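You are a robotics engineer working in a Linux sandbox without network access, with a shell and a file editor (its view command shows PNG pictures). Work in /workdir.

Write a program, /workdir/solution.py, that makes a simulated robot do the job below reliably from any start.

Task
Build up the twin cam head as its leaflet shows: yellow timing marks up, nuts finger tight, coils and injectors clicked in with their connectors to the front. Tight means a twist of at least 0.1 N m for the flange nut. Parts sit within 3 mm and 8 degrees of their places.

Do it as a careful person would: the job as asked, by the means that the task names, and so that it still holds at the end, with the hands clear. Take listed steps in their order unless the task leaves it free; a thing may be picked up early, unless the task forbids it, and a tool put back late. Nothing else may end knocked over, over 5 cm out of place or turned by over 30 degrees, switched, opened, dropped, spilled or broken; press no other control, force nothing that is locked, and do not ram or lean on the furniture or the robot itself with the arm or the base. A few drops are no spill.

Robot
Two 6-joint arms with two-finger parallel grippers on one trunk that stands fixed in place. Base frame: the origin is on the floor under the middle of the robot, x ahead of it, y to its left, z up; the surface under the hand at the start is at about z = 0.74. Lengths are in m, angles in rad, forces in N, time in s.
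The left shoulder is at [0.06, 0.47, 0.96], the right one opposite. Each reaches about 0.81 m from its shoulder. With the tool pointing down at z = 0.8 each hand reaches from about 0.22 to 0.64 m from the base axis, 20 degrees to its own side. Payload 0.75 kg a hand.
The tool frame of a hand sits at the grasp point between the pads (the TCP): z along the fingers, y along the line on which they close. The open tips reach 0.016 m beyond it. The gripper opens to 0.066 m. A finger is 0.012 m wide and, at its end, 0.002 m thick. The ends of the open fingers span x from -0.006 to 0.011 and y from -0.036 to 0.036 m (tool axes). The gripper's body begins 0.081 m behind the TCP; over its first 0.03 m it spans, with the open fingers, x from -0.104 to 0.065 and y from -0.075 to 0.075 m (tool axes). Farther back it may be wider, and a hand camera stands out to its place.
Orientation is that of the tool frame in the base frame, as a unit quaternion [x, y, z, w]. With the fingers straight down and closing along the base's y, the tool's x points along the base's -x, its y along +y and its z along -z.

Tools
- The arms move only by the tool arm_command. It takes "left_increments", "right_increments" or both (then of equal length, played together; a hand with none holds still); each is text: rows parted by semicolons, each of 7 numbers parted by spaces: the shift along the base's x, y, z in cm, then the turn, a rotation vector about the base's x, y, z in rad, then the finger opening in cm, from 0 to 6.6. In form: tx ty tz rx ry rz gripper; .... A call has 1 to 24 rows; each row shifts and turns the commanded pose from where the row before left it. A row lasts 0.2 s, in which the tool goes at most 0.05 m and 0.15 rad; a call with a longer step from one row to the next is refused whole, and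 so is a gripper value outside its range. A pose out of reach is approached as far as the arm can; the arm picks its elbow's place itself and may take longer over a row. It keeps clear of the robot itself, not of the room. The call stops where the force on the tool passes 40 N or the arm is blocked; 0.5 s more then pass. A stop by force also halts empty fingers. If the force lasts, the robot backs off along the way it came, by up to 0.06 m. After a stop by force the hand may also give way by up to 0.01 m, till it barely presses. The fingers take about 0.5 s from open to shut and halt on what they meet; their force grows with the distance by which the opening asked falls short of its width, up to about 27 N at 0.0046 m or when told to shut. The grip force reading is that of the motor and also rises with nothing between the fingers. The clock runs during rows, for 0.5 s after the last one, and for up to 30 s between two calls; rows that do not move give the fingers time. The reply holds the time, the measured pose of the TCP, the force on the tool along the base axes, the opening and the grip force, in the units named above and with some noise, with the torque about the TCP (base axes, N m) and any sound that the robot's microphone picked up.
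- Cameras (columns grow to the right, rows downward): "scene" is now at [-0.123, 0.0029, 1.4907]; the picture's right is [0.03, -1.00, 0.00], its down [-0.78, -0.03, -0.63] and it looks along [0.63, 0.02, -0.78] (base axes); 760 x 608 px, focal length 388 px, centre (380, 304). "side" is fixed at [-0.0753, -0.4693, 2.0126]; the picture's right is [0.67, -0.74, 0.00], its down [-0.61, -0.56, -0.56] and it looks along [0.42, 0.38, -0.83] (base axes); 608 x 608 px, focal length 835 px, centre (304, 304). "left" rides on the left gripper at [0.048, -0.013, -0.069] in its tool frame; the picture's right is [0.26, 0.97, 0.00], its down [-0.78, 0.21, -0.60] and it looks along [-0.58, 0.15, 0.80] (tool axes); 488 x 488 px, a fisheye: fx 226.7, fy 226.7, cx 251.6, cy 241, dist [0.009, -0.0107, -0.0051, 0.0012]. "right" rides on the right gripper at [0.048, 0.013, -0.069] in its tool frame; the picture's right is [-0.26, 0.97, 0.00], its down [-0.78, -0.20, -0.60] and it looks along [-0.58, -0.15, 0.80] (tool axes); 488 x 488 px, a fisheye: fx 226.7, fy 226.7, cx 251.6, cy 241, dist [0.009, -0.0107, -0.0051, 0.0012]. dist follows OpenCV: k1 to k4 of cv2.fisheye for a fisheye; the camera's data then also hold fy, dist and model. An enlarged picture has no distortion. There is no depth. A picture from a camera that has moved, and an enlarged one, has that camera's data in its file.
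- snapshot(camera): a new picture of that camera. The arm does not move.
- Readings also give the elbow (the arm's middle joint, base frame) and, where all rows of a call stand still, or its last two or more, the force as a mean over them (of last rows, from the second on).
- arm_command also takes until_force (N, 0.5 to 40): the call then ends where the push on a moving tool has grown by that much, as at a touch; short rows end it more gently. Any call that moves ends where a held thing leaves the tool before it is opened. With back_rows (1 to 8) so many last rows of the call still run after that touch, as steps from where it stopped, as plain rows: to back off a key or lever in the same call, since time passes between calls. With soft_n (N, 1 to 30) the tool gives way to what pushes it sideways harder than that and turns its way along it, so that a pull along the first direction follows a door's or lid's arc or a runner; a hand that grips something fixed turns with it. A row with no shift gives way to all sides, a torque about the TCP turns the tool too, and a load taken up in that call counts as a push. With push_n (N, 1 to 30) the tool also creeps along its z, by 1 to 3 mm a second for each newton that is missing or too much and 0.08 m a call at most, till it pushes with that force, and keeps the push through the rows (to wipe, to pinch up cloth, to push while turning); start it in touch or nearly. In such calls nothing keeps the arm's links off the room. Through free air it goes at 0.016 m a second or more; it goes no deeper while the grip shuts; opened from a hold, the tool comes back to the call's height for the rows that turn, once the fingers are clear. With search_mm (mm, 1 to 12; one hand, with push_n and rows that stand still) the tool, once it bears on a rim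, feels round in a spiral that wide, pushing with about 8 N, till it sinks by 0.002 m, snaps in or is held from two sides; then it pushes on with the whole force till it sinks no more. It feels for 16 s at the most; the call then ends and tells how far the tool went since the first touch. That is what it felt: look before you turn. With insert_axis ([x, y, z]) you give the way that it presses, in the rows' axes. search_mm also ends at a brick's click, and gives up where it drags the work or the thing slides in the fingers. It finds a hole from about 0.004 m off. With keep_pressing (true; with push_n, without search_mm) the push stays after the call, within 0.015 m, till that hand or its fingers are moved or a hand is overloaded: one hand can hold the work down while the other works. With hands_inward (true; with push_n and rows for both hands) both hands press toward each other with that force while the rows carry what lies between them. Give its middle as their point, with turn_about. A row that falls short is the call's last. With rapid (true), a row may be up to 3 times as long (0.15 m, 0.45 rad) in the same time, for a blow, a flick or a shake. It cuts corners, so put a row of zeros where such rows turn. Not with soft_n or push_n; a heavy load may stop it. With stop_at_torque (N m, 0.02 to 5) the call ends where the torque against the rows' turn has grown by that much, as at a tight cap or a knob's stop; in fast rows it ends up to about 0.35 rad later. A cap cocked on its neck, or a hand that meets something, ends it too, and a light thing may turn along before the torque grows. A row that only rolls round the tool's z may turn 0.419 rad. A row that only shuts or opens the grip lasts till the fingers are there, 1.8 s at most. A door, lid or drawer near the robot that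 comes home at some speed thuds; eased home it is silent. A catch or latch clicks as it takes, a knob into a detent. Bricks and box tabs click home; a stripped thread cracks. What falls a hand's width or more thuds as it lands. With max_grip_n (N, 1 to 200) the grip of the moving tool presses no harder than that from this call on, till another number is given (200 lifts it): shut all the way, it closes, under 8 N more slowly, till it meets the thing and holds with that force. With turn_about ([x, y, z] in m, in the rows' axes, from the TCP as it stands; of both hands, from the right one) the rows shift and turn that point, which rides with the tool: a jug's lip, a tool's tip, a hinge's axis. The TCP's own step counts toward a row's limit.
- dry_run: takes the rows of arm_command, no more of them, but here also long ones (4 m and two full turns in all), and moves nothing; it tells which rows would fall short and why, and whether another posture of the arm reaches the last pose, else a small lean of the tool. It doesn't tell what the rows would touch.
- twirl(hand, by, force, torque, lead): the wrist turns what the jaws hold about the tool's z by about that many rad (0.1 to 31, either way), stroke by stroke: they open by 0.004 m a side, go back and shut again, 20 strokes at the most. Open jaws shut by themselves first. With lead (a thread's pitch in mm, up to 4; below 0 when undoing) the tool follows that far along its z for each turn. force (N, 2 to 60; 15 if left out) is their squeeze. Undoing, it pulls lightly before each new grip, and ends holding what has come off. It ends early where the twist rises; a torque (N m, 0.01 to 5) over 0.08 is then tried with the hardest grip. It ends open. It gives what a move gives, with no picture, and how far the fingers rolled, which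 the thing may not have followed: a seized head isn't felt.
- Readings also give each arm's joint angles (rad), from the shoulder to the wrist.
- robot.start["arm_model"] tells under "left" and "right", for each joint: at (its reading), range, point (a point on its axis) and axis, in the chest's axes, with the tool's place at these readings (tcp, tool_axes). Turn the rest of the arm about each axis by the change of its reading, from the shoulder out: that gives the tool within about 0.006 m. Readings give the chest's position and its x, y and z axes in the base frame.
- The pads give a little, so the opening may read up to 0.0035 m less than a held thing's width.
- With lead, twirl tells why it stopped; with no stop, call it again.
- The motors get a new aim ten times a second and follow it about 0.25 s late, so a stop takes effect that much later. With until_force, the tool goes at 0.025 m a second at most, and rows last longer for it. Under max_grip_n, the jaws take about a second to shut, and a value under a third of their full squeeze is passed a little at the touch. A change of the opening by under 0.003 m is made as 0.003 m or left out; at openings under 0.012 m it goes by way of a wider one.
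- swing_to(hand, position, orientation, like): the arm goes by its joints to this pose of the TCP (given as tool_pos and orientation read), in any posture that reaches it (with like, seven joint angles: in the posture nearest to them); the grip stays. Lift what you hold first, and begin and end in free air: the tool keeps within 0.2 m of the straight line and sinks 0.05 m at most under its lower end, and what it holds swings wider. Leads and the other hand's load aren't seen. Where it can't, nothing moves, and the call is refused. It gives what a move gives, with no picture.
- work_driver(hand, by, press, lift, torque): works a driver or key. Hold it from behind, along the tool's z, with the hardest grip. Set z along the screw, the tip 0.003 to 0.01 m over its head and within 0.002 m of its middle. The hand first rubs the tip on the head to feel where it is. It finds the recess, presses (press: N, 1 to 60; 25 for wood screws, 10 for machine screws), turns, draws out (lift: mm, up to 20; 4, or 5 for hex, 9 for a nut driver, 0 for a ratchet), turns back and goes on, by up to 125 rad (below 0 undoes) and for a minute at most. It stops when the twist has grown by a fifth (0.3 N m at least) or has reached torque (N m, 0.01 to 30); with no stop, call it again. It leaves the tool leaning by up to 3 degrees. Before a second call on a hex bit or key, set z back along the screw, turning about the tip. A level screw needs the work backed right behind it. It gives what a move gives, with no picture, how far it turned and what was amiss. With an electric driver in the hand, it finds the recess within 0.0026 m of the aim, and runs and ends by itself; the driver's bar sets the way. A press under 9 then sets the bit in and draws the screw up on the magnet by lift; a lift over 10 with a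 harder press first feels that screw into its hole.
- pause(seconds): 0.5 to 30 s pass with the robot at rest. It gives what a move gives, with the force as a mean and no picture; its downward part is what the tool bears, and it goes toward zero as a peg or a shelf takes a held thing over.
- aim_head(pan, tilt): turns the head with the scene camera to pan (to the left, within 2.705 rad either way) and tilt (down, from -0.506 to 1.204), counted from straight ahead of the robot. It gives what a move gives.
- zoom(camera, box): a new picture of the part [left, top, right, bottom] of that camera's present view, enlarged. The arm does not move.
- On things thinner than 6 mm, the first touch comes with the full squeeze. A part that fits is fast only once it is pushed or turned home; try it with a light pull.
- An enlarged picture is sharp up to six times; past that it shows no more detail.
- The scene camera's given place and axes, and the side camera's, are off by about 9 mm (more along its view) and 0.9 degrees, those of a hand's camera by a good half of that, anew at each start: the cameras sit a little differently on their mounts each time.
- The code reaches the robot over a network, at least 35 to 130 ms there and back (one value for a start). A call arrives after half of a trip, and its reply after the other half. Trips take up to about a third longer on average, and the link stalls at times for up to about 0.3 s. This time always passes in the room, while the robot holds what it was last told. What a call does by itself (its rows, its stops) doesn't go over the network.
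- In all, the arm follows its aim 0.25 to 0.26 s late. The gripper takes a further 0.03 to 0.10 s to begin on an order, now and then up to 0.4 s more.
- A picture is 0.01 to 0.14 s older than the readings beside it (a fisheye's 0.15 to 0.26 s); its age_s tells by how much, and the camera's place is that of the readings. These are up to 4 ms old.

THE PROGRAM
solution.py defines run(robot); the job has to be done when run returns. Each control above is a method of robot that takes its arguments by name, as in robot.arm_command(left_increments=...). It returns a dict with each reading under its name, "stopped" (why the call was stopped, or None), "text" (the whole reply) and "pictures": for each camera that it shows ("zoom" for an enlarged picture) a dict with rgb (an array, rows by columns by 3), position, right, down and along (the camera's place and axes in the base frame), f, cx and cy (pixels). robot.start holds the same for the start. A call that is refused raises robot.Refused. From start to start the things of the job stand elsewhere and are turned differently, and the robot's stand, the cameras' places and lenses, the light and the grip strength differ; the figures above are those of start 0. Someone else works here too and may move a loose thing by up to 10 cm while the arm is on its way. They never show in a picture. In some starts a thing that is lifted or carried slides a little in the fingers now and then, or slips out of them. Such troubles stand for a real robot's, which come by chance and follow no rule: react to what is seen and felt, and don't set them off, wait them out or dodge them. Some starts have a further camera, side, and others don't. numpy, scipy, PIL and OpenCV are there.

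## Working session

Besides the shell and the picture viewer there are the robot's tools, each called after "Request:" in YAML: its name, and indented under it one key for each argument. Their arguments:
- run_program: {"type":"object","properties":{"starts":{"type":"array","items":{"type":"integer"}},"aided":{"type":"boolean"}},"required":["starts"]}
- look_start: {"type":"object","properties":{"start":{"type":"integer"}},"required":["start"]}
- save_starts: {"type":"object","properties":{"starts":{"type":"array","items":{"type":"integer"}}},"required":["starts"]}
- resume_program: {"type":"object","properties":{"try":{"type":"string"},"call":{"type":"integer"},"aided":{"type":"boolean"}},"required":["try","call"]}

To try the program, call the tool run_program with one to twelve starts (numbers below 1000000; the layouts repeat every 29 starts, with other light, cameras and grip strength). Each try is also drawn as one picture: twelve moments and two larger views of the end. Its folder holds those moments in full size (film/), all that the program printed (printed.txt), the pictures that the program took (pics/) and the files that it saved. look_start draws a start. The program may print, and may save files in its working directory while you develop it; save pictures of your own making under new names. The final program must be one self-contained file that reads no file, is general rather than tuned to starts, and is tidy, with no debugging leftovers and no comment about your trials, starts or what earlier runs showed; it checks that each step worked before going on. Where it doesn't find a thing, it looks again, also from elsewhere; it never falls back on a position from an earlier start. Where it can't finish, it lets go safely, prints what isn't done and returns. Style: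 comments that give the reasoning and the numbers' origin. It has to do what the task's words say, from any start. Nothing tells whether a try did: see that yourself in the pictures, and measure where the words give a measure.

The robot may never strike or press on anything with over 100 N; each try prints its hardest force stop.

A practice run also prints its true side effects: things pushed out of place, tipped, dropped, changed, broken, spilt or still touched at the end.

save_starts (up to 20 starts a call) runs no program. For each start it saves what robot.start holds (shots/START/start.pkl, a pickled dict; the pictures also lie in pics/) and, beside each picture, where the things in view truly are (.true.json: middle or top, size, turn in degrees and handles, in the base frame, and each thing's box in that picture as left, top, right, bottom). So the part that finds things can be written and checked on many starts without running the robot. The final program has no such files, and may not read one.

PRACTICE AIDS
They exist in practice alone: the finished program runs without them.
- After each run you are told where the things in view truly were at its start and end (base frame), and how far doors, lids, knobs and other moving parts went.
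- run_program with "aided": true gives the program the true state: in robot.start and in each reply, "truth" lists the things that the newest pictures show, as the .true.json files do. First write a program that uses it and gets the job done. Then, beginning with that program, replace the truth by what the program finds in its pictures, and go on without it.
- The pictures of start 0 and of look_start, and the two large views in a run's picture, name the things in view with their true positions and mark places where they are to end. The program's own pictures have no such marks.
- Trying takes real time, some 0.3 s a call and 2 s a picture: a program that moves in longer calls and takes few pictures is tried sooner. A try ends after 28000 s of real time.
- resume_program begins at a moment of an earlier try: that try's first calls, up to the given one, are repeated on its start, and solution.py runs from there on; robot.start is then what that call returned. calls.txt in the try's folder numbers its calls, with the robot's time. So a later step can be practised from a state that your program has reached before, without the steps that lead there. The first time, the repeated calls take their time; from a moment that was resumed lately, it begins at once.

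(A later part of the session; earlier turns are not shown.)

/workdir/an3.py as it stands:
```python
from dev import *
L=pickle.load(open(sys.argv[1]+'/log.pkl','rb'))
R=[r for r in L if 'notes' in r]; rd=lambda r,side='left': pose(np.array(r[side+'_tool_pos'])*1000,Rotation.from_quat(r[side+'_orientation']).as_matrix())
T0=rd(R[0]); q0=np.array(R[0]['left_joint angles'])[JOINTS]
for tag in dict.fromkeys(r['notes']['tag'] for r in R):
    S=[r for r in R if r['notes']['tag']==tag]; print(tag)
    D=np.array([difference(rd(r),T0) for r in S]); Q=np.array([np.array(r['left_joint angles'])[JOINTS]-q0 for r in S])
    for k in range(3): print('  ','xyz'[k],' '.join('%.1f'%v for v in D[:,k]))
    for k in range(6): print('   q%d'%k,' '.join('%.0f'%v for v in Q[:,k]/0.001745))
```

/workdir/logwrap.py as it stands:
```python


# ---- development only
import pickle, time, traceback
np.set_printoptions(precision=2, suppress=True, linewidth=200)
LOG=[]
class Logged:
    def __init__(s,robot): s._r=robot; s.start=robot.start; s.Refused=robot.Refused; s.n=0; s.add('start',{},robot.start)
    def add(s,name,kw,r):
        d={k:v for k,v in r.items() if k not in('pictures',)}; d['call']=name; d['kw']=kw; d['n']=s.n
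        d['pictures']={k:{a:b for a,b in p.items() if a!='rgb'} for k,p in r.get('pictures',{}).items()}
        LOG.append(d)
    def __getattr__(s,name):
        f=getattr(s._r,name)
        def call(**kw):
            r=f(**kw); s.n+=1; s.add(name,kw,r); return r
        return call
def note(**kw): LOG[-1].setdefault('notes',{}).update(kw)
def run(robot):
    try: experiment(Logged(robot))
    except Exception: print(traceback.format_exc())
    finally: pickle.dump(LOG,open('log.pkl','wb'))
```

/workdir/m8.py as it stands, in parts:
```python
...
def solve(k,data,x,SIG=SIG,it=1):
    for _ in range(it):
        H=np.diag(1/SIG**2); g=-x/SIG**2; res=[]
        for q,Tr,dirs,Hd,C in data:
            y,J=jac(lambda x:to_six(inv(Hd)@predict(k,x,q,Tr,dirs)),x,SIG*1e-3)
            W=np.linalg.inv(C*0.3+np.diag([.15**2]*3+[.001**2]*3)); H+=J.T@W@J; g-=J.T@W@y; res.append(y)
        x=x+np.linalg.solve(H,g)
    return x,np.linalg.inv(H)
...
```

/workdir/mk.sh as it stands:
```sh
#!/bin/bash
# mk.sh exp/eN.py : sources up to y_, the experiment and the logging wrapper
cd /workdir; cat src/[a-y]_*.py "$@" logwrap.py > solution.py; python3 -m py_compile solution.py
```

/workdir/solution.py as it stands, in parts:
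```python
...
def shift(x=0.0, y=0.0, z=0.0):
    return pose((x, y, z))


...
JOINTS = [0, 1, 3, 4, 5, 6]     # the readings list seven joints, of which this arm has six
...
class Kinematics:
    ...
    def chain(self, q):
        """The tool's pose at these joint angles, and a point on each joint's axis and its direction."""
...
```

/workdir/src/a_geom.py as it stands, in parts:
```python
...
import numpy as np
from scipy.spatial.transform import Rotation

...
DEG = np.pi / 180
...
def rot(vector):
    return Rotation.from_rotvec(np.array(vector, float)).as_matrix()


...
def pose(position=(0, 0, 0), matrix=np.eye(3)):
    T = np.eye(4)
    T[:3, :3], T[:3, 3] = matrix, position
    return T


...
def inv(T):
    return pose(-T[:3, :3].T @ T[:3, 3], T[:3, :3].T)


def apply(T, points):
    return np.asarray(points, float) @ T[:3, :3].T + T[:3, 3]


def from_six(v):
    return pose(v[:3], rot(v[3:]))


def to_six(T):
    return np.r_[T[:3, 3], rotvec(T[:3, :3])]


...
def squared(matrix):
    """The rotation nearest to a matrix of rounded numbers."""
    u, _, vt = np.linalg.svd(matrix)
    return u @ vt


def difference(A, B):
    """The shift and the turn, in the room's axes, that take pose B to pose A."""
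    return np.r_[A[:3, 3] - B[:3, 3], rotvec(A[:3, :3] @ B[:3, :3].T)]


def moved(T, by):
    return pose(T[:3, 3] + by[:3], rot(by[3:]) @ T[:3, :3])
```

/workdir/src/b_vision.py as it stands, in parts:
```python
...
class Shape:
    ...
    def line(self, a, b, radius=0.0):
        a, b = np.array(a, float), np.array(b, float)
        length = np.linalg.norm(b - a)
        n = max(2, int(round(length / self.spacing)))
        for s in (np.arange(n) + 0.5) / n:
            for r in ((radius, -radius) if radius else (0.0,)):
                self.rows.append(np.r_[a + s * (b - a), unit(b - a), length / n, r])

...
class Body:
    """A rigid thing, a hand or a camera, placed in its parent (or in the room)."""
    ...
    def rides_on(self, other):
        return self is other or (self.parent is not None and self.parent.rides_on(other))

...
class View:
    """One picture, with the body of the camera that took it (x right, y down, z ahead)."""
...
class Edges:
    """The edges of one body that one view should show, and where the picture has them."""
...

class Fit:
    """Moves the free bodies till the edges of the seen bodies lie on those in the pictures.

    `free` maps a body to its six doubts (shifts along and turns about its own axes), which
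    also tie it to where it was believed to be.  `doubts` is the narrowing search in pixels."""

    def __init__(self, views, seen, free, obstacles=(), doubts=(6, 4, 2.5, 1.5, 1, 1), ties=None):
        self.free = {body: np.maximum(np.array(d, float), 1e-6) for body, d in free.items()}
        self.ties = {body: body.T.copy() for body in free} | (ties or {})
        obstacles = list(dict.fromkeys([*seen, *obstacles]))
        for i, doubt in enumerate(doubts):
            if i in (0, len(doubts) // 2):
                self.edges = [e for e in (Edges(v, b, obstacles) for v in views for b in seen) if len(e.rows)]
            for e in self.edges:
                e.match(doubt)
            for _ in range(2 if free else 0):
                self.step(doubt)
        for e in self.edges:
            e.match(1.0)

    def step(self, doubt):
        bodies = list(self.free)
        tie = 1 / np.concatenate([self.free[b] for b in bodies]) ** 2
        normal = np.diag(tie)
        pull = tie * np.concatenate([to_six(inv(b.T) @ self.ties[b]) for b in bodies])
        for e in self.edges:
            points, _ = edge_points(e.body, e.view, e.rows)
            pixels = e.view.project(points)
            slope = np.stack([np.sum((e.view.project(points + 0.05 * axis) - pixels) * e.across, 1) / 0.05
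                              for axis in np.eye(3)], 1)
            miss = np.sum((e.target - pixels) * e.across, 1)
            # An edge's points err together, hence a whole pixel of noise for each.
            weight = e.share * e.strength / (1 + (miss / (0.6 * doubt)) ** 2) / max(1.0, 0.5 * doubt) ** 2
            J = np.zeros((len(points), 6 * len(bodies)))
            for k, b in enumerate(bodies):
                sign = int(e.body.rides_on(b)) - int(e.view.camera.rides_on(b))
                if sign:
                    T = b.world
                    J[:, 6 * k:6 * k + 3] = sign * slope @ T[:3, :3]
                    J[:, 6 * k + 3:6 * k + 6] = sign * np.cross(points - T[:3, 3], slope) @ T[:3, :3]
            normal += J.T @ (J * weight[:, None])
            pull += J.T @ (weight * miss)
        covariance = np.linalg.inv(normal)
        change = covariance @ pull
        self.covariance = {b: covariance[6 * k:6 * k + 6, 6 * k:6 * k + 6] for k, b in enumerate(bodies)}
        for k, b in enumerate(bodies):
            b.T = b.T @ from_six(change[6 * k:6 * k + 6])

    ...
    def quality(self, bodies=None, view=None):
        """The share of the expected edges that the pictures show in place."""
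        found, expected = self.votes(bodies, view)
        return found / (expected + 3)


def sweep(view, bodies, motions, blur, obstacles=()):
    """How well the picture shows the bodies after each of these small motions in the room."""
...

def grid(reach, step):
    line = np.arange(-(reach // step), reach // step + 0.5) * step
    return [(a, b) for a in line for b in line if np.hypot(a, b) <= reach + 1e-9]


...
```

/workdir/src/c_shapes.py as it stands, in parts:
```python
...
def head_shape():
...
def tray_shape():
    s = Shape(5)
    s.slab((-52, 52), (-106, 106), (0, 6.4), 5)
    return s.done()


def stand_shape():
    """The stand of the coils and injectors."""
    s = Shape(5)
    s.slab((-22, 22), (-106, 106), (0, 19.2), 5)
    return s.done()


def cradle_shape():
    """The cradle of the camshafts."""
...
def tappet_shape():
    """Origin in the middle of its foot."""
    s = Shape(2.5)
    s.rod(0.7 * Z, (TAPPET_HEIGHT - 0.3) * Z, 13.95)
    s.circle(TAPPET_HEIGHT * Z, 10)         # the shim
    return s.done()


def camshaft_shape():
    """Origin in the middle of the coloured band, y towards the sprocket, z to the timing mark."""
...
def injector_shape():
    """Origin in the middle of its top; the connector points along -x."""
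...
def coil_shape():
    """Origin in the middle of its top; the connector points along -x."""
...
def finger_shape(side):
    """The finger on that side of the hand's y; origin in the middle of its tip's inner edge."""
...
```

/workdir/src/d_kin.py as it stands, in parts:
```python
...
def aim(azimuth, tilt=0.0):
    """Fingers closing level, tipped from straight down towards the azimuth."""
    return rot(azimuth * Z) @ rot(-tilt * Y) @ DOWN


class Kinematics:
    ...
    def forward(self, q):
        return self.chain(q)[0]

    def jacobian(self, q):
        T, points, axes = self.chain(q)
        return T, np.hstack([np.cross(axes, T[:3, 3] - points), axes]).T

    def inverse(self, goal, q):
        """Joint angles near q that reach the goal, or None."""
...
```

Request:
run_program:
  starts: [1]

```text
start 1: the program ran to its end; ended at 194 s after 113 calls; force stops 0; side effects: none; picture: runs/009_start1/film.png
truly, at the start (base frame, m): bucket tappet middle [0.525, 0.325, 0.755], turned -90.0 degrees; bucket tappet middle [0.525, 0.377, 0.755], turned -90.0 degrees; bucket tappet middle [0.525, 0.429, 0.755], turned -90.0 degrees; bucket tappet middle [0.525, 0.481, 0.755], turned -90.0 degrees; bucket tappet middle [0.581, 0.325, 0.755], turned -90.0 degrees; bucket tappet middle [0.581, 0.377, 0.755], turned -90.0 degrees; bucket tappet middle [0.581, 0.429, 0.755], turned -90.0 degrees; bucket tappet middle [0.581, 0.481, 0.755], turned -90.0 degrees; blue banded camshaft middle [0.619, -0.18, 0.773], turned -90.0 degrees; red banded camshaft middle [0.683, -0.18, 0.773], turned -90.0 degrees; bearing bridge middle [0.557, -0.137, 0.749], turned 0.0 degrees; bearing bridge middle [0.431, -0.155, 0.749], turned -35.0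 degrees; flange nut middle [0.543, -0.244, 0.746], turned -82.0 degrees; flange nut middle [0.621, -0.342, 0.746], turned -93.0 degrees; flange nut middle [0.541, -0.296, 0.746], turned -99.0 degrees; flange nut middle [0.37, -0.285, 0.746], turned -67.0 degrees
truly, at the end (base frame, m): bucket tappet middle [0.525, 0.325, 0.755], turned -90.0 degrees; bucket tappet middle [0.525, 0.377, 0.755], turned -90.0 degrees; bucket tappet middle [0.525, 0.429, 0.755], turned -90.0 degrees; bucket tappet middle [0.525, 0.481, 0.755], turned -90.0 degrees; bucket tappet middle [0.581, 0.325, 0.755], turned -90.0 degrees; bucket tappet middle [0.581, 0.377, 0.755], turned -90.0 degrees; bucket tappet middle [0.581, 0.429, 0.755], turned -90.0 degrees; bucket tappet middle [0.581, 0.481, 0.755], turned -90.0 degrees; blue banded camshaft middle [0.619, -0.18, 0.773], turned -90.0 degrees; red banded camshaft middle [0.683, -0.18, 0.773], turned -90.0 degrees; bearing bridge middle [0.557, -0.137, 0.749], turned 0.0 degrees; bearing bridge middle [0.431, -0.155, 0.749], turned -35.0 degrees; flange nut middle [0.543, -0.244, 0.746], turned -82.0 degrees; flange nut middle [0.621, -0.342, 0.746], turned -93.0 degrees; flange nut middle [0.541, -0.296, 0.746], turned -99.0 degrees; flange nut middle [0.37, -0.285, 0.746], turned -67.0 degrees
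```

```bash
cd /workdir && python3 an3.py runs/009_start1
```

```text
A+
   x 0.0 0.5 0.1 0.5 0.1 0.0 0.0 0.0 -0.1 -0.4 0.1 -0.5
   y 0.0 0.2 -0.6 -0.1 0.2 -0.8 0.1 -1.4 -0.2 -0.2 -0.2 -0.8
   z 0.0 0.1 0.8 0.6 0.1 0.0 0.5 0.2 -0.1 -0.6 -0.1 -0.4
   q0 0 0 1 0 0 1 0 1 0 0 -1 0
   q1 0 0 0 0 0 0 0 1 1 1 1 1
   q2 0 -1 -3 -3 -2 -2 -3 -2 -2 0 -2 -2
   q3 0 -4 -4 -4 -3 -3 -6 -3 -4 -2 2 1
   q4 0 0 4 5 4 3 5 1 3 2 3 5
   q5 0 2 6 7 6 6 6 5 4 4 -1 0
A-
   x -0.8 -1.3 -1.1 -1.0 -0.4 -1.9 0.1 -1.6 -1.3 0.0 -1.0 -0.2
   y -9.1 -8.2 -8.4 -9.2 -9.1 -8.2 -8.9 -9.5 -8.2 -8.7 -8.9 -9.0
   z 6.0 4.5 5.2 5.8 7.1 3.8 6.6 3.7 4.2 7.2 5.8 6.1
   q0 13 11 11 12 11 12 12 14 11 11 12 12
   q1 0 1 1 1 1 1 1 1 1 1 1 1
   q2 -11 -10 -12 -13 -15 -9 -15 -8 -9 -16 -13 -15
   q3 -28 -24 -22 -22 -22 -27 -27 -30 -24 -25 -26 -25
   q4 5 7 9 10 11 8 11 4 6 12 10 11
   q5 65 60 57 58 57 63 64 67 60 62 64 61
B+
   x 0.5 1.2 0.4 0.5 0.1 0.2 0.8 0.4 0.1 -0.1 0.2 -0.6 0.3 -0.7 -0.1 -0.1 0.4 0.1 -0.3 -0.1
   y -0.5 0.3 -0.3 -0.4 -0.4 -0.4 -0.2 -0.2 -0.3 -0.5 -0.4 -0.1 -0.4 -0.5 0.2 0.1 0.1 -0.9 -0.3 0.0
   z -0.4 0.7 -0.2 0.1 -0.1 1.2 1.4 0.7 0.1 0.1 0.3 -0.6 1.1 -0.5 -0.2 0.9 1.2 1.4 0.2 0.5
   q0 0 -1 -1 -1 0 0 1 0 0 0 1 0 1 0 0 0 -1 0 1 0
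   q1 1 1 1 1 1 0 0 0 0 0 0 0 0 0 0 0 0 0 0 0
   q2 -2 -4 -3 -4 -3 -5 -4 -3 -2 -1 -1 0 -3 0 -1 -4 -4 -4 -2 -3
   q3 -4 -2 0 1 -4 -5 -9 -3 -3 -2 -5 -3 -6 -2 -2 -4 -2 -2 -5 -3
   q4 1 4 4 4 4 7 3 3 2 2 0 2 5 2 2 8 8 6 4 5
   q5 6 3 0 -4 1 0 3 -6 -6 -8 -5 -10 -6 -12 -12 -11 -14 -15 -15 -19
B-
   x -1.3 -0.7 -0.2 -0.7 -1.1 -1.0 -0.6 -1.0 -0.6 -0.9 -0.7 -0.8 -0.2 -0.8 -1.5 -1.4 -0.8 -1.1 -0.8 -0.9
   y -8.9 -9.1 -8.7 -8.6 -9.5 -9.0 -9.3 -9.7 -9.1 -8.7 -8.6 -8.8 -9.2 -8.9 -9.1 -9.1 -9.2 -9.0 -8.7 -8.8
   z 3.9 5.5 5.9 4.7 5.1 5.2 6.6 6.3 6.3 5.9 6.0 6.5 6.9 6.6 4.8 5.3 6.1 5.7 5.5 5.5
   q0 12 13 12 12 12 12 12 13 12 12 11 11 12 12 12 12 12 12 12 12
   q1 1 1 1 1 0 0 0 0 0 0 0 0 1 0 0 0 0 0 0 0
   q2 -10 -13 -14 -12 -10 -11 -13 -13 -13 -12 -11 -14 -15 -14 -9 -10 -12 -11 -11 -11
   q3 -22 -27 -25 -25 -22 -26 -22 -24 -23 -25 -24 -22 -24 -23 -23 -22 -22 -23 -23 -23
   q4 7 9 9 9 4 8 8 10 9 8 7 11 10 11 6 7 7 7 6 7
   q5 56 64 62 61 58 62 59 62 59 62 60 58 62 58 60 59 58 58 57 58
C+
   x 0.4 -0.3 0.2 -0.1 -0.1 0.2 0.2 0.0 0.5 0.3 1.1 0.1
   y -0.7 -0.3 -0.1 0.3 -0.3 -0.7 -0.5 -0.4 -0.7 -0.6 -0.7 -0.5
   z 0.8 0.2 0.3 -0.3 -0.3 0.6 0.7 0.2 2.3 1.5 2.2 0.7
   q0 1 0 1 0 -1 1 1 0 2 0 0 -1
   q1 0 0 0 0 0 0 0 0 0 0 0 0
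   q2 -2 -2 -1 0 0 -2 -2 -1 -5 -4 -5 -1
   q3 -5 -1 -7 -5 1 -7 -6 -3 -12 -4 -4 3
   q4 1 4 1 1 1 2 2 3 7 6 4 1
   q5 3 -4 1 0 -6 4 3 -3 11 1 -2 -6
C-
   x -1.0 0.1 -1.4 -1.0 -1.8 -0.7 -1.0 -1.6 -0.6 -1.8 -1.4 -0.5
   y -8.8 -9.9 -9.2 -9.0 -9.5 -8.9 -9.2 -8.8 -8.8 -10.3 -9.0 -9.2
   z 5.4 7.5 5.2 6.3 5.4 6.1 6.1 5.6 6.4 6.3 5.4 6.7
   q0 12 13 13 13 13 12 13 13 12 14 13 13
   q1 0 0 0 0 0 0 0 0 0 0 0 0
   q2 -11 -14 -10 -13 -12 -12 -12 -11 -12 -13 -10 -13
   q3 -23 -29 -26 -31 -24 -23 -27 -25 -24 -27 -28 -29
   q4 6 8 6 10 10 8 8 9 7 10 7 8
   q5 56 65 61 67 61 57 63 62 58 68 63 65
D+
   x 0.0 0.3 0.4 0.5 0.1 0.0 0.4 0.4 -0.4 -0.2 0.3 0.3
   y -0.2 -0.2 -0.2 -0.8 -0.4 -0.1 -0.6 -0.8 -0.1 -0.8 -0.8 -0.3
   z 1.0 1.0 1.4 1.8 1.0 0.7 1.6 1.7 0.1 1.0 1.6 1.1
   q0 1 1 1 1 1 1 1 1 1 2 1 1
   q1 0 0 0 0 0 0 0 0 0 0 0 0
   q2 -2 -2 -3 -4 -3 -2 -4 -4 -1 -2 -3 -3
   q3 -7 -7 -7 -7 -7 -8 -7 -8 -7 -8 -7 -7
   q4 4 3 4 4 4 3 4 4 3 3 4 4
   q5 36 36 36 36 35 37 36 37 36 38 36 36
D-
   x -1.0 -1.2 -1.2 -0.7 -0.2 -1.2 -1.3 -0.7 -1.1 -0.9 -0.4 -0.8
   y -9.3 -8.5 -9.1 -9.3 -8.6 -9.0 -9.2 -9.1 -9.3 -9.1 -8.9 -9.0
   z 6.1 4.9 5.9 6.4 6.9 5.8 5.8 6.6 5.7 6.3 6.9 6.3
   q0 13 12 13 13 12 13 13 13 13 13 13 13
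   q1 0 0 0 0 0 0 0 0 0 0 0 0
   q2 -11 -10 -11 -12 -13 -11 -11 -12 -11 -12 -13 -12
   q3 -29 -29 -29 -29 -29 -29 -29 -29 -29 -29 -29 -29
   q4 7 7 7 8 9 7 7 8 7 7 8 8
   q5 65 64 65 64 64 64 65 64 65 65 64 64
```

```bash
cd /workdir
cat > an4.py <<'EOF'
from dev import *
rows=[]
for st in (0,1):
    L=pickle.load(open('runs/006_start%d/log.pkl'%st,'rb')); K=Kinematics(L[0]['arm_model']['left'],shift(0,0,960))
    R=[r for r in L if 'notes' in r]
    q=np.array([r['left_joint angles'] for r in R])[:,JOINTS]; qc=np.array([r['notes']['qc'] for r in R])
    for i in range(2,len(R)):
        T,p,a=K.chain(q[i]); ms=[p[2],p[4],T[:3,3]]
        M=np.array([[a[j]@np.cross(c-p[j],-Z)/1000 for c in ms] for j in range(6)])
        rows.append((st,q[i]-q[i-1],qc[i]-q[i],M,R[i]['call'],qc[i]-qc[i-1]))
for j,ks in ((0,[]),(1,[0,1,2]),(2,[1,2]),(3,[2]),(4,[2]),(5,[])):
  for name,lo,hi in (('small',.003,.04),('big',.06,9)):
    S=[r for r in rows if lo<abs(r[1][j])<hi and r[4]!='pause' and (name=='big' or np.abs(r[5]).max()<.1)]
    A=np.array([[1,np.sign(r[1][j])]+list(r[3][j,ks])+([np.sign(r[1][j])*(abs(r[3][j,2])-.45)] if j in(1,2) else []) for r in S]); y=np.array([r[2][j] for r in S])*1000
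    c=np.linalg.lstsq(A,y,rcond=None)[0]; print(j,name,len(S),c,'rms',(A@c-y).std().round(2), 'by start',[(A@c-y)[[r[0]==s for r in S]].mean().round(2) for s in (0,1)])
EOF
python3 an4.py
```

```text
0 small 129 [1.81 4.36] rms 2.69 by start [np.float64(0.15), np.float64(-0.15)]
0 big 66 [2.2 3.2] rms 3.28 by start [np.float64(-0.09), np.float64(0.09)]
1 small 71 [ 22.54  10.4   47.02 -78.89 -28.18  36.13] rms 2.54 by start [np.float64(0.19), np.float64(-0.17)]
1 big 70 [  44.05   10.09  197.61  -78.16 -113.94   29.34] rms 4.89 by start [np.float64(0.28), np.float64(-0.28)]
2 small 82 [-46.25   3.11 114.29  13.61 -44.49] rms 4.36 by start [np.float64(-0.24), np.float64(0.22)]
2 big 71 [  28.69    9.37 -194.05   43.2   -11.59] rms 7.01 by start [np.float64(-0.68), np.float64(0.7)]
3 small 303 [ -0.32  -0.24 -72.87] rms 4.75 by start [np.float64(-0.22), np.float64(0.17)]
3 big 66 [  -0.07    2.93 -146.15] rms 6.59 by start [np.float64(-0.42), np.float64(0.42)]
4 small 281 [ -1.24   0.28 -27.61] rms 4.09 by start [np.float64(0.66), np.float64(-0.53)]
4 big 62 [  1.96   3.39 -43.67] rms 4.87 by start [np.float64(0.27), np.float64(-0.27)]
5 small 236 [-0.68  2.69] rms 5.53 by start [np.float64(0.11), np.float64(-0.11)]
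5 big 76 [-0.1   7.54] rms 6.74 by start [np.float64(-0.03), np.float64(0.03)]
```

```bash
cd /workdir && cat > an5.py <<'EOF'
from dev import *
st=0
L=pickle.load(open('runs/006_start%d/log.pkl'%st,'rb')); K=Kinematics(L[0]['arm_model']['left'],shift(0,0,960))
R=[r for r in L if 'notes' in r]
q=np.array([r['left_joint angles'] for r in R])[:,JOINTS]; qc=np.array([r['notes']['qc'] for r in R])
for i in range(146,len(R)-4):
    if R[i]['call']!='pause': continue
    T,p,a=K.chain(q[i]); ms=[p[2],p[4],T[:3,3]]
    M=np.array([[a[j]@np.cross(c-p[j],-Z) for c in ms] for j in range(6)])
    f=lambda j:' '.join('%s%4.0f'%('+' if q[k,j]-q[k-1,j]>.003 else '-' if q[k,j]-q[k-1,j]<-.003 else ' ',(qc[k,j]-q[k,j])*1000) for k in (i-1,i+1,i+2,i+3))
    print('%3d q2=%.2f arms %4.0f %4.0f %4.0f | %s | %s | %s'%(i,q[i,2],*M[1],f(0),f(1),f(2)), 'x' if 'short' in R[i-1]['text'] or R[i-1]['stopped'] else '')
print({l[:60] for r in L for l in r['text'].split('\n') if not l.startswith(('left_','right_','t:','chest','head pan','left joints'))})
EOF
python3 an5.py
```

```text
146 q2=0.75 arms  261  561  577 | +   2     5     4     1 | +  -6 + -14   -33   -29 | - -26     0    -1 +  -3 
151 q2=1.54 arms  162  445  513 | -  -5 -  -4    -2 -  -6 | - -29   -27   -24   -12 | +  -4   -14   -19    -8 
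156 q2=2.07 arms   60  323  385 | +   7    -4     5    -0 | - -22   -17 - -20   -17 | +   2 +  -4   -10   -12 
161 q2=1.98 arms   33  318  345 | +  -3 +  -0     1 +   0 | - -15 - -14 - -17    -6 | - -25 - -20   -21 - -24 
166 q2=1.69 arms  186  437  583 | -  -3 -  -5 -  -4    -0 | +  -4   -15    -8   -13 | - -28 - -24 - -21   -20 
171 q2=2.21 arms   12  277  303 | +   3 +   6    -5    -2 | - -18   -11    -9 +  -2 | +  -5    -5    -9    -9 
176 q2=1.56 arms  155  440  467 | -  -3     0 +   5 -  -1 | +  -3    -4    -7    -5 | - -25   -19   -18   -19 
181 q2=1.54 arms  195  463  601 | +   5     6 +   6 -  -2 | +  -6   -18   -15   -17 | - -20    -5    -0    -2 
186 q2=0.97 arms  232  532  602 | -  -0    -4 +   5    -2 | +  -2   -21   -31 - -41 | - -31 - -10   -15    -9 
191 q2=2.16 arms   26  293  321 | +  12     4    -5 -  -3 | - -24   -17 +  -2 +  -5 | +   7    -0    -1 +   2 
196 q2=1.26 arms  195  490  576 | +   4 -  -4    -7 +   1 | +  -7   -22   -16   -18 | - -21 - -14 - -10 - -13 
201 q2=1.20 arms  191  490  511 | -  -0 -  -5    -5 +   2 | -  -6 +  -3 +  -6 +  -6 | - -24   -24 - -24 - -21 
206 q2=1.76 arms   99  383  386 | +   3    -8    -1 -  -4 | - -28 - -23   -17   -11 | +   6    -4   -11    -4 
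211 q2=1.83 arms   94  373  414 | -  -7    -3    -1    -7 | - -17   -19 - -20 - -22 | +  -4    -9   -12    -9 
216 q2=2.09 arms    4  287  329 | -  -7    -0 +   1    -2 | - -16   -12 - -16 - -16 | +  -0    -3   -12   -13 
221 q2=1.35 arms  168  464  509 | +   0    -0 +   1    -6 | + -11   -17 + -13   -19 | - -10    -3    -6     0 
226 q2=2.24 arms    7  270  334 | - -10 -  -2 -  -6     2 | - -19    -5    -9   -13 | +   4    -8 - -12   -14 
231 q2=2.10 arms   42  310  372 | -  -4     3 +   7 -  -3 | +  -6   -17   -21 - -20 | - -12 +   2     3     2 
236 q2=1.09 arms  230  525  649 | +   5 +   8 +   7     4 | +  -3   -11   -17   -10 | - -24    -3 +   1    -9 
241 q2=1.27 arms  186  482  507 | -  -1 +   5     9 +   6 | - -15   -20   -13   -14 | + -21   -18 - -16   -10 
246 q2=1.53 arms  156  443  486 | +   1 +   5     8    -4 | - -19   -18   -14   -19 | +  -5 +   1 +  -4    -6 
251 q2=0.98 arms  228  528  557 | +   2     0 -  -1 +   3 | +  -2 +  -5   -11   -17 | - -30 - -20   -11   -12 
256 q2=1.31 arms  193  485  561 | -   2     6     4 +   6 | - -40 - -42   -34   -29 | +   5 +   1    -3    -2 
261 q2=1.08 arms  229  525  615 | -   2    -1    -1     2 | +  -7 + -13   -13   -10 | - -21    -8    -1   -11 
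266 q2=1.46 arms  147  441  471 | +   9 +   7     2 +  10 | - -29 - -28   -21   -23 | +   3 +  -4    -4    -7 
271 q2=1.79 arms  101  381  381 | -   2 -  -2    -1 -   3 | -  -8 +  -9   -19   -19 | +  -2   -10    -5   -14 
276 q2=1.65 arms  164  434  549 | +   6     1 -  -0 +   7 | +  -6   -19   -21    -6 | - -15   -16 - -16   -15 
281 q2=1.84 arms   86  366  425 | -   6 -  -0 +   7     1 | - -26   -24   -23   -24 | +   8 +   8 +   9     2 
286 q2=1.54 arms  162  446  514 | +   9 +   6    10 +  10 | +  -7 +  -6   -11   -12 | - -18   -17   -11 +  -8 
291 q2=1.34 arms  198  487  572 | -   5     8 +  12 +  11 | +  -7 + -11   -10    -6 | - -14 -  -5    -0    -7 
296 q2=1.45 arms  180  466  584 | -   5 -   2     7     3 | - -36   -26   -25   -15 | +   0     4    -1    -9 
301 q2=1.34 arms  223  501  647 | -   3     8 +   9    -2 | + -11   -15   -23   -25 | - -13    -1    -2 -  -9 
306 q2=1.50 arms  214  477  623 | +   7     1     6 +   8 | - -30   -36   -25   -21 | +   5    -9 - -12    -6 
311 q2=0.96 arms  253  549  664 | -   1 -   1 -   0 -   1 | + -15   -14   -24   -38 | - -13     2     7    -2 
316 q2=1.47 arms  162  452  498 | +   8 +   8 -   1     5 | - -36 - -32 - -33 - -31 | +   8 +   3     1    -4 
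321 q2=1.65 arms  111  402  414 | -   4     9 +   8     7 | - -27   -29 - -30   -30 | +  -5    -3    -7    -8 
326 q2=0.91 arms  258  555  702 | +   5     5     6     5 | + -11   -20   -27   -18 | - -26 -  -9    -2    -4 
331 q2=1.52 arms  188  462  592 | -   1    -8     4     2 | - -36 - -38   -31   -41 | +  -0    -8    -9   -12 
set()
```

```bash
cd /workdir && python3 - <<'EOF'
import re
s=open('src/b_vision.py').read()
s=s.replace('''    `free` maps a body to its six doubts (shifts along and turns about its own axes), which
    also tie it to where it was believed to be.  `doubts` is the narrowing search in pixels."""
''','''    `free` maps a body to its six doubts (shifts along and turns about its own axes) or to their
    covariance, which also tie it to where it was believed to be.  `doubts` is the narrowing
    search in pixels."""
''')
s=s.replace('''        self.free = {body: np.maximum(np.array(d, float), 1e-6) for body, d in free.items()}
''','''        self.free = {body: np.linalg.inv(as_covariance(d)) for body, d in free.items()}
''')
s=s.replace('''        tie = 1 / np.concatenate([self.free[b] for b in bodies]) ** 2
        normal = np.diag(tie)
        pull = tie * np.concatenate([to_six(inv(b.T) @ self.ties[b]) for b in bodies])
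''','''        normal = block_diag(*self.free.values())
        pull = normal @ np.concatenate([to_six(inv(b.T) @ self.ties[b]) for b in bodies])
''')
s=s.replace('''class Fit:''','''def as_covariance(doubts):
    doubts = np.array(doubts, float)
    return doubts if doubts.ndim == 2 else np.diag(np.maximum(doubts, 1e-5) ** 2)


class Fit:''')
s=s.replace('''def grid(reach, step):''','''def cast_about(view, bodies, mover, doubts, obstacles=(), blurs=(5, 3, 2), tries=2000):
    """Put a body or a camera's carrier in the best of many poses within its doubts.  Each round
    searches more narrowly round the winner of the last."""
    root = np.linalg.cholesky(as_covariance(doubts))
    random = np.random.default_rng(tries)
    for k, blur in enumerate(blurs):
        steps = random.normal(size=(tries >> k, 6)) @ root.T * 0.4 ** k
        steps[0] = 0
        changes = np.tile(np.eye(4), (len(steps), 1, 1))
        changes[:, :3, :3], changes[:, :3, 3] = rot(steps[:, 3:]), steps[:, :3]
        motions = mover.world @ changes @ inv(mover.world)
        if view.camera.rides_on(mover):
            motions = np.linalg.inv(motions)
        mover.T = mover.T @ changes[np.argmax(sweep(view, bodies, motions, blur, obstacles))]


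def grid(reach, step):''')
open('src/b_vision.py','w').write(s)
s=open('src/a_geom.py').read()
s=s.replace("from scipy.spatial.transform","from scipy.linalg import block_diag\nfrom scipy.spatial.transform")
open('src/a_geom.py','w').write(s)
EOF
cat > src/e_arm.py <<'EOF'


class Calibration:
    """Where the hand truly is at given joint readings.  Nearly all of the error lies in the six
    joints' zeros, the arm's foot and the gripper's seat; these are learnt from the hand's pictures.

    The hand's frame lies midway between the middles of the fingertips, with the tool's axes."""

    DOUBTS = np.r_[np.array([2, 1.5, 2, 4, 3, 3]) * DEG, 8, 8, 5, np.array([0.4, 0.4, 0.8]) * DEG,
                   5, 5, 5, np.full(3, 1.2 * DEG)]
    REST = as_covariance([0.4] * 3 + [0.2 * DEG] * 3)      # what these 18 numbers leave unexplained
    TIPS = shift(5.5, 0, 15.5)

    def __init__(self, kinematics):
        self.kinematics = kinematics
        self.errors, self.covariance = np.zeros(18), np.diag(self.DOUBTS ** 2)
        self.sightings = []

    def parts(self):
        middle = pose((550, 0, 850))        # turning the foot about the work keeps its errors apart
        return middle @ from_six(self.errors[6:12]) @ inv(middle), self.TIPS @ from_six(self.errors[12:])

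    def predict(self, q):
        """The hand's pose, and how it changes (in its own axes) with each of the errors."""
        foot, seat = self.parts()
        tool, points, axes = self.kinematics.chain(q + self.errors[:6])
        T = foot @ tool @ seat
        points = apply(foot, np.vstack([points, [(550, 0, 850)] * 3]))
        axes = np.vstack([axes @ foot[:3, :3].T, np.eye(3)])
        R = T[:3, :3]
        turns = np.hstack([np.cross(axes, T[:3, 3] - points) @ R, axes @ R])
        return T, np.vstack([turns[:6], np.hstack([R, np.zeros((3, 3))]), turns[6:], np.eye(6)]).T

    def joints_for(self, hand, near):
        foot, seat = self.parts()
        q = self.kinematics.inverse(inv(foot) @ hand @ inv(seat), near + self.errors[:6])
        return None if q is None else q - self.errors[:6]

    def doubt(self, q):
        slopes = self.predict(q)[1]
        return slopes @ self.covariance @ slopes.T + self.REST

    def learn(self, q, hand, covariance):
        self.sightings = self.sightings[-59:] + [(q, hand, np.linalg.inv(covariance + self.REST))]
        for k in range(4 if len(self.sightings) < 8 else 1):
            normal, pull = np.diag(self.DOUBTS ** -2.0), -self.errors / self.DOUBTS ** 2
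            for q, hand, weight in self.sightings:
                T, slopes = self.predict(q)
                miss = to_six(inv(T) @ hand)
                if k or len(self.sightings) >= 8:       # a picture that was misread loses its say
                    weight = weight / (1 + miss @ weight @ miss / 20)
                normal += slopes.T @ weight @ slopes
                pull += slopes.T @ weight @ miss
            self.covariance = np.linalg.inv(normal)
            self.errors = self.errors + self.covariance @ pull


class Trouble(Exception):
    """A step did not work out."""


class Arm:
    """One arm with its gripper and camera.

    Each joint is a spring with dry friction: it rests until the command has crossed a band whose
    middle is offset by the arm's weight.  Moves therefore take up that slack joint by joint."""

    STIFFNESS = np.array([43, 265, 227, 10, 37, 10.4]) * 1000.0     # N mm per rad

    def __init__(self, robot, side):
        self.robot, self.side, start = robot, side, robot.start
        chest = pose(np.array(start["chest position"]) * 1000, squared(np.array(start["chest axes"]).T))
        self.kinematics = Kinematics(start["arm_model"][side], chest)
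        self.calibration = Calibration(self.kinematics)
        self.hand = Body("hand", np.eye(4))
        self.fingers = [Body("finger", np.eye(4), finger_shape(s), self.hand) for s in (-1, 1)]
        self.rest, self.rest_at = np.zeros(6), np.zeros(3)
        self.read(start)
        seen = start["pictures"][side]
        self.camera = Body("camera", inv(self.hand.T) @ camera_pose(seen), parent=self.hand)
        self.lead = np.zeros(6)         # how far each joint's command lies from the middle of its band
        self.opening = self.width
        self.held = None

    # -- where it is

    def read(self, reply):
        side = self.side
        self.reply = reply
        self.width = reply[side + "_gripper_width"] * 1000
        self.force = np.array(reply[side + "_force"], float)
        for s, finger in zip((-1, 1), self.fingers):
            finger.T = shift(0, s * self.width / 2, 0)
        # The joint readings come in steps of 0.1 degree; the tool's position is ten times finer.
        q = np.array(reply[side + "_joint angles"])[JOINTS]
        tool = pose(np.array(reply[side + "_tool_pos"]) * 1000, Rotation.from_quat(reply[side + "_orientation"]).as_matrix())
        T, J = self.kinematics.jacobian(q)
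        weighted = J.T * np.repeat([(0.0006 / 0.08) ** 2, 1], 3)
        self.q = q + np.linalg.solve(weighted @ J + np.eye(6), weighted @ difference(tool, T))
        T = self.calibration.predict(self.q)[0]
        self.hand.T = T @ from_six(self.rest_near(T))

    def rest_near(self, T):
        """What the last picture showed beyond the calibration holds only near where it was taken."""
        return self.rest * np.exp(-(np.linalg.norm(T[:3, 3] - self.rest_at) / 120) ** 2)

    def seen(self, covariance):
        """A picture has just put the hand where it truly is."""
        self.calibration.learn(self.q, self.hand.T.copy(), covariance)
        self.rest = to_six(inv(self.calibration.predict(self.q)[0]) @ self.hand.T)
        self.rest_at = self.hand.T[:3, 3].copy()

    def joints_for(self, hand, near=None):
        return self.calibration.joints_for(hand @ inv(from_six(self.rest_near(hand))), self.q if near is None else near)

    def slack(self, q):
        """The middle and the half width of each joint's band, as measured on these arms: the sag
        and the shoulder's friction grow with the lever of the weight."""
        T, points, axes = self.kinematics.chain(q)
        weights = np.array([points[4]] * 3 + [T[:3, 3]] * 3)
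        levers = np.sum(axes * np.cross(weights - points, -Z), 1)
        sag = -levers * (0, 0.042, 0.029, 0.1, 0.025, 0)
        return sag / 1000, np.array([4.3, max(6, 0.026 * abs(levers[1])), 7.5, 4, 3.5, 4.5]) / 1000

    @property
    def command(self):
        return self.q + self.slack(self.q)[0] + self.lead

    # -- moving

    def play(self, steps, command, free, hold=2, **options):
        """Send these steps of the commanded pose, which end at that joint command.  After a free
        move each joint is known to lie within its band."""
        planned = self.lead
        rows = [np.r_[s[:3] / 10, s[3:]] for s in steps] + [np.zeros(6)] * hold
        for first in range(0, len(rows), 24):
            text = ";".join(" ".join(f"{v:.5f}" for v in (*row, self.opening / 10)) for row in rows[first:first + 24])
            self.read(self.robot.arm_command(**{self.side + "_increments": text}, **options))
            if self.reply["stopped"]:
                self.lead = np.zeros(6)
                return False
        sag, band = self.slack(self.q)
        self.lead = command - self.q - sag
        if free:
            self.lead = np.where(np.abs(planned) > 0.95 * band, np.sign(planned) * band, np.clip(self.lead, -band, band))
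        return True

    def steps_through(self, commands):
        poses = [self.kinematics.forward(c) for c in commands]
        steps = []
        for before, after in zip(poses, poses[1:]):
            step = difference(after, before)
            n = int(max(np.linalg.norm(step[:3]) / 49, np.linalg.norm(step[3:]) / 0.148)) + 1
            steps += [step / n] * n
        return steps

    def follow(self, poses, free=True, push=np.zeros(6), **options):
        """Take the hand through these poses, one a row, with a steady push (N and N mm) if asked."""
        commands, q, lead = [self.command], self.q, self.lead
        for T in poses:
            before, q = q, self.joints_for(T, q)
            if q is None or np.abs(q - before).max() > 0.9:
                raise Trouble(f"the {self.side} arm does not reach {T[:3, 3].round()}")
            sag, band = self.slack(q)
            lead = np.clip(lead + band * (q - before) / 0.001, -band, band)
            commands.append(q + sag + lead + self.kinematics.jacobian(q)[1].T @ push / self.STIFFNESS)
        self.lead = lead
        return self.play(self.steps_through(commands), commands[-1], free, **options)

    def go(self, *goals, pace=30.0, **options):
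        """Straight from goal to goal at so many mm a row, easing into the last."""
        poses, before = [], self.hand.T
        for k, goal in enumerate(goals):
            way = difference(goal, before)
            rows = max(np.linalg.norm(way[:3]) / pace, np.linalg.norm(way[3:]) / min(0.11, pace / 150), 1e-6)
            if k == len(goals) - 1 and rows > 0.3:
                n = int(np.ceil(rows + 1.5))
                pacing = np.minimum(np.arange(n, 0, -1) / 3, 1)
            else:
                pacing = np.ones(int(np.ceil(rows)))
            poses += [moved(before, way * s) for s in np.cumsum(pacing) / pacing.sum()]
            before = goal
        return self.follow(poses, **options)

    def slide(self, by, point=None, pace=3.0, free=True, **options):
        """Shift a point of the hand by rows that don't turn: every commanded turn lands up to half
        a degree off, while plain shifts repeat to a third of a millimetre."""
        point = self.hand.T[:3, 3] if point is None else point
        local = apply(inv(self.hand.T), point)
        n = max(1, int(round(np.linalg.norm(by) / pace)))
        q, command, steps = self.q, self.command, []
        for k in range(1, n + 1):
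            T, slopes = self.calibration.predict(q)
            start = apply(T, local) if k == 1 else start
            wanted = start + np.array(by) * k / n - apply(T, local)
            effect = T[:3, :3] @ (slopes[:3, :6] + np.cross(slopes[3:, :6].T, local).T)
            to_joints = np.linalg.inv(self.kinematics.jacobian(command)[1])[:, :3]
            sag, band = self.slack(q)
            lead, step = np.clip(command - q - sag, -band, band), wanted.copy()
            for _ in range(80):
                total = lead + to_joints @ step
                motion = total - np.clip(total, -band, band)
                step += 0.5 * (wanted - effect @ motion)
            step *= min(1, 45 / np.linalg.norm(step))
            q, command = q + motion, command + to_joints @ step
            self.lead = total - motion
            steps.append(np.r_[step, 0, 0, 0])
        return self.play(steps, command, free, **options)

    def grip(self, opening, **options):
        self.opening = opening
        command, self.lead = self.command, np.zeros(6)
        return self.play([], command, False, hold=3, **options)

    # -- looking

    def snapshot(self):
        return View(self.robot.snapshot(camera=self.side)["pictures"][self.side], self.camera)

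    def zoom(self, view, middle, span):
        return zoom(self.robot, self.side, view, middle, span)


def camera_pose(picture):
    axes = np.array([picture["right"], picture["down"], picture["along"]]).T
    return pose(np.array(picture["position"]) * 1000, squared(axes))


def zoom(robot, name, view, middle, span):
    """An enlarged picture, so many pixels of the view wide, round that pixel."""
    half = np.array([1, view.size[1] / view.size[0]]) * span / 2
    middle = np.clip(middle, half, view.size - half)
    box = [float(v) for v in np.r_[middle - half, middle + half]]
    return View(robot.zoom(camera=name, box=box)["pictures"]["zoom"], view.camera)
EOF
cat > src/f_look.py <<'EOF'


def find_camera_mount(arm):
    """Find the hand's camera from how it sees its own fingers at three openings."""
    shots = []
    for opening in (66, 40, 20):
        arm.grip(opening)
        picture = arm.robot.zoom(camera=arm.side, box=[130, 130, 370, 370])["pictures"]["zoom"]
        shots.append((View(picture, arm.camera), [Body("finger", f.T, f.shape, arm.hand) for f in arm.fingers]))
    # The given place of the camera lies some 5 mm too near the fingertips, and up to 10 mm off that.
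    steps = [shift(*s) for s in itertools.product(np.arange(-12, 12.1, 1.5), np.arange(-12, 12.1, 1.5), range(-8, 19, 2))]
    motions = arm.hand.T @ np.array(steps) @ inv(arm.hand.T)
    best = steps[np.argmax(sum(sweep(view, fingers, motions, 4) for view, fingers in shots))]
    arm.camera.T = inv(best) @ arm.camera.T
    fit = Fit(dict(shots), None, {arm.camera: [3, 3, 3] + [0.5 * DEG] * 3}, doubts=(10, 8, 6, 4, 3, 2, 1.5, 1, 1))
    return fit


def sight(arm, fixed, views=None):
    """Find the hand from its camera's view of things whose places are known."""
    views = views or [arm.snapshot()]
    believed, doubt = arm.hand.T, arm.calibration.doubt(arm.q)
    obstacles = arm.fingers + [arm.held] * bool(arm.held)
    spread = np.sqrt(np.trace(doubt[:3, :3]))
    for widen in (1, 2, 4):
        arm.hand.T = believed
        if spread * widen > 1.8:
            cast_about(views[0], fixed, arm.hand, doubt * widen ** 2, obstacles, tries=3000 + widen)
        fit = Fit(views, fixed, {arm.hand: doubt * (3 * widen) ** 2}, obstacles, (5, 4, 3, 2, 1.5, 1, 1), {arm.hand: believed})
        if fit.quality() > 0.55:
            arm.seen(fit.covariance[arm.hand])
            return fit
    arm.hand.T = believed
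    return None
EOF
python3 - <<'EOF'
s=open('/workdir/src/b_vision.py').read()
s=s.replace('''        obstacles = list(dict.fromkeys([*seen, *obstacles]))
        for i, doubt in enumerate(doubts):
            if i in (0, len(doubts) // 2):
                self.edges = [e for e in (Edges(v, b, obstacles) for v in views for b in seen) if len(e.rows)]
''','''        shown = views if seen is None else dict.fromkeys(views, seen)
        for i, doubt in enumerate(doubts):
            if i in (0, len(doubts) // 2):
                self.edges = [Edges(view, body, dict.fromkeys([*bodies, *obstacles]))
                              for view, bodies in shown.items() for body in bodies]
                self.edges = [e for e in self.edges if len(e.rows)]
''')
s=s.replace('''    search in pixels."""
''','''    search in pixels.  With `seen` None, `views` maps each view to the bodies that it shows."""
''')
open('/workdir/src/b_vision.py','w').write(s)
EOF
cat > exp/common.py <<'EOF'


def known_world():
    W=dict(head=Body('head',shift(595,125,740),head_shape()),tray=Body('tray',shift(553,403,740),tray_shape()),stand=Body('stand',shift(657,403,740),stand_shape()),cradle=Body('cradle',shift(651,-185,740),cradle_shape()))
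    t=tappet_shape(); c=camshaft_shape()
    for i,(x,y) in enumerate((x,y) for x in (525,581) for y in (325,377,429,481)): W['t%d'%i]=Body('tappet',shift(x,y,742.8),t)
    for i,x in enumerate((619,683)): W['c%d'%i]=Body('cam',shift(x,-185,773.4),c)
    for i,y in enumerate((485,439)): W['i%d'%i]=Body('inj',shift(657,y,806.4),injector_shape())
    for i,y in enumerate((385,325)): W['k%d'%i]=Body('coil',shift(657,y,849.2),coil_shape())
    return W
def draw(view,fit,scale=1.5):
    im=cv2.resize(view.rgb,None,fx=scale,fy=scale,interpolation=cv2.INTER_CUBIC)
    for e in fit.edges:
        if e.view is not view: continue
        for p,a,o,s in zip(e.pixels,e.along,e.offset,e.strength):
            c=(0,255,0) if abs(o)<1 and s>0.15 else (255,0,255)
            p1=((p+0.5-a*1.2)*scale-0.5)*16; p2=((p+0.5+a*1.2)*scale-0.5)*16
            cv2.line(im,tuple(np.round(p1).astype(int)),tuple(np.round(p2).astype(int)),c,1,cv2.LINE_AA,4)
    return im
NSHOW=[0]
def show(fit,tag):
    vs=list(dict.fromkeys(e.view for e in fit.edges)); NSHOW[0]+=1
    if vs: cv2.imwrite('v%03d_%s.png'%(NSHOW[0],tag),np.hstack([draw(v,fit,732/v.rgb.shape[0])[:730] for v in vs])[...,::-1])
def six(d): return np.r_[d[:3],d[3:]/DEG].round(2)
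EOF
cat > exp/e5.py <<'EOF'
def experiment(robot):
    W=known_world(); L=Arm(robot,'left'); R=Arm(robot,'right'); fixed=list(W.values())
    R.go(pose((300,-400,930),aim(15*DEG)))
    L.go(pose((330,300,930),aim(-30*DEG)))
    for a in (L,R):
        m0=a.camera.T; f=find_camera_mount(a); print(a.side,'mount',f.quality(),to_six(a.camera.T),to_six(m0)); show(f,'mount')
    def look(tag=''):
        b=L.hand.T; t=time.process_time(); f=sight(L,fixed); print('look',tag,f and round(f.quality(),2),six(difference(L.hand.T,b)),'cpu %.1f'%(time.process_time()-t)); return f
    for p,az,tilt in (((450,330,930),-20,15),((530,220,930),-30,35),((560,400,900),0,40),((600,150,930),-45,45),((600,150,930),-15,45),((520,330,850),-30,30)):
        G=pose(p,aim(az*DEG,tilt*DEG)); L.go(G); print('go',six(difference(L.hand.T,G))); f=look()
    show(f,'look'); print(L.calibration.errors)
    rng=np.random.default_rng(0)
    for k in range(8):
        G=pose((rng.uniform(540,660),rng.uniform(40,220),905),aim(rng.uniform(-40,-20)*DEG,rng.uniform(45,50)*DEG))
        if L.joints_for(G) is None: continue
        L.go(shift(z=35)@G,shift(z=20)@G); print('go',six(difference(L.hand.T,shift(z=20)@G)),L.q); look()
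        for h in (10,6,3,0):
            g=(shift(z=h)@G); L.slide(g[:3,3]-L.hand.T[:3,3]); print('  slide',h,six(difference(L.hand.T,g)))
        look(); L.go(shift(z=30)@G)
    # press on the bench
    G=pose((400,150,740),aim(-40*DEG,20*DEG)); L.go(pose((400,150,940),aim(-40*DEG,20*DEG)),shift(z=60)@G); look(); L.grip(0); L.go(shift(z=10)@G)
    for k in range(8): L.slide((0,0,-2),free=k<3); print('touch',L.hand.T[:3,3],L.force)
    T0=L.hand.T
    for F in (0,3,6,9,12,15,18,12,6,0):
        L.follow([T0],free=False,push=np.array([0,0,-F,0,0,0.])); print('press',F,six(difference(L.hand.T,T0)),L.force,np.round(L.lead*1000),L.reply['left_ft_torque'])
    L.go(shift(z=60)@G)
EOF
./mk.sh exp/common.py exp/e5.py
```

```text
(no output)
```

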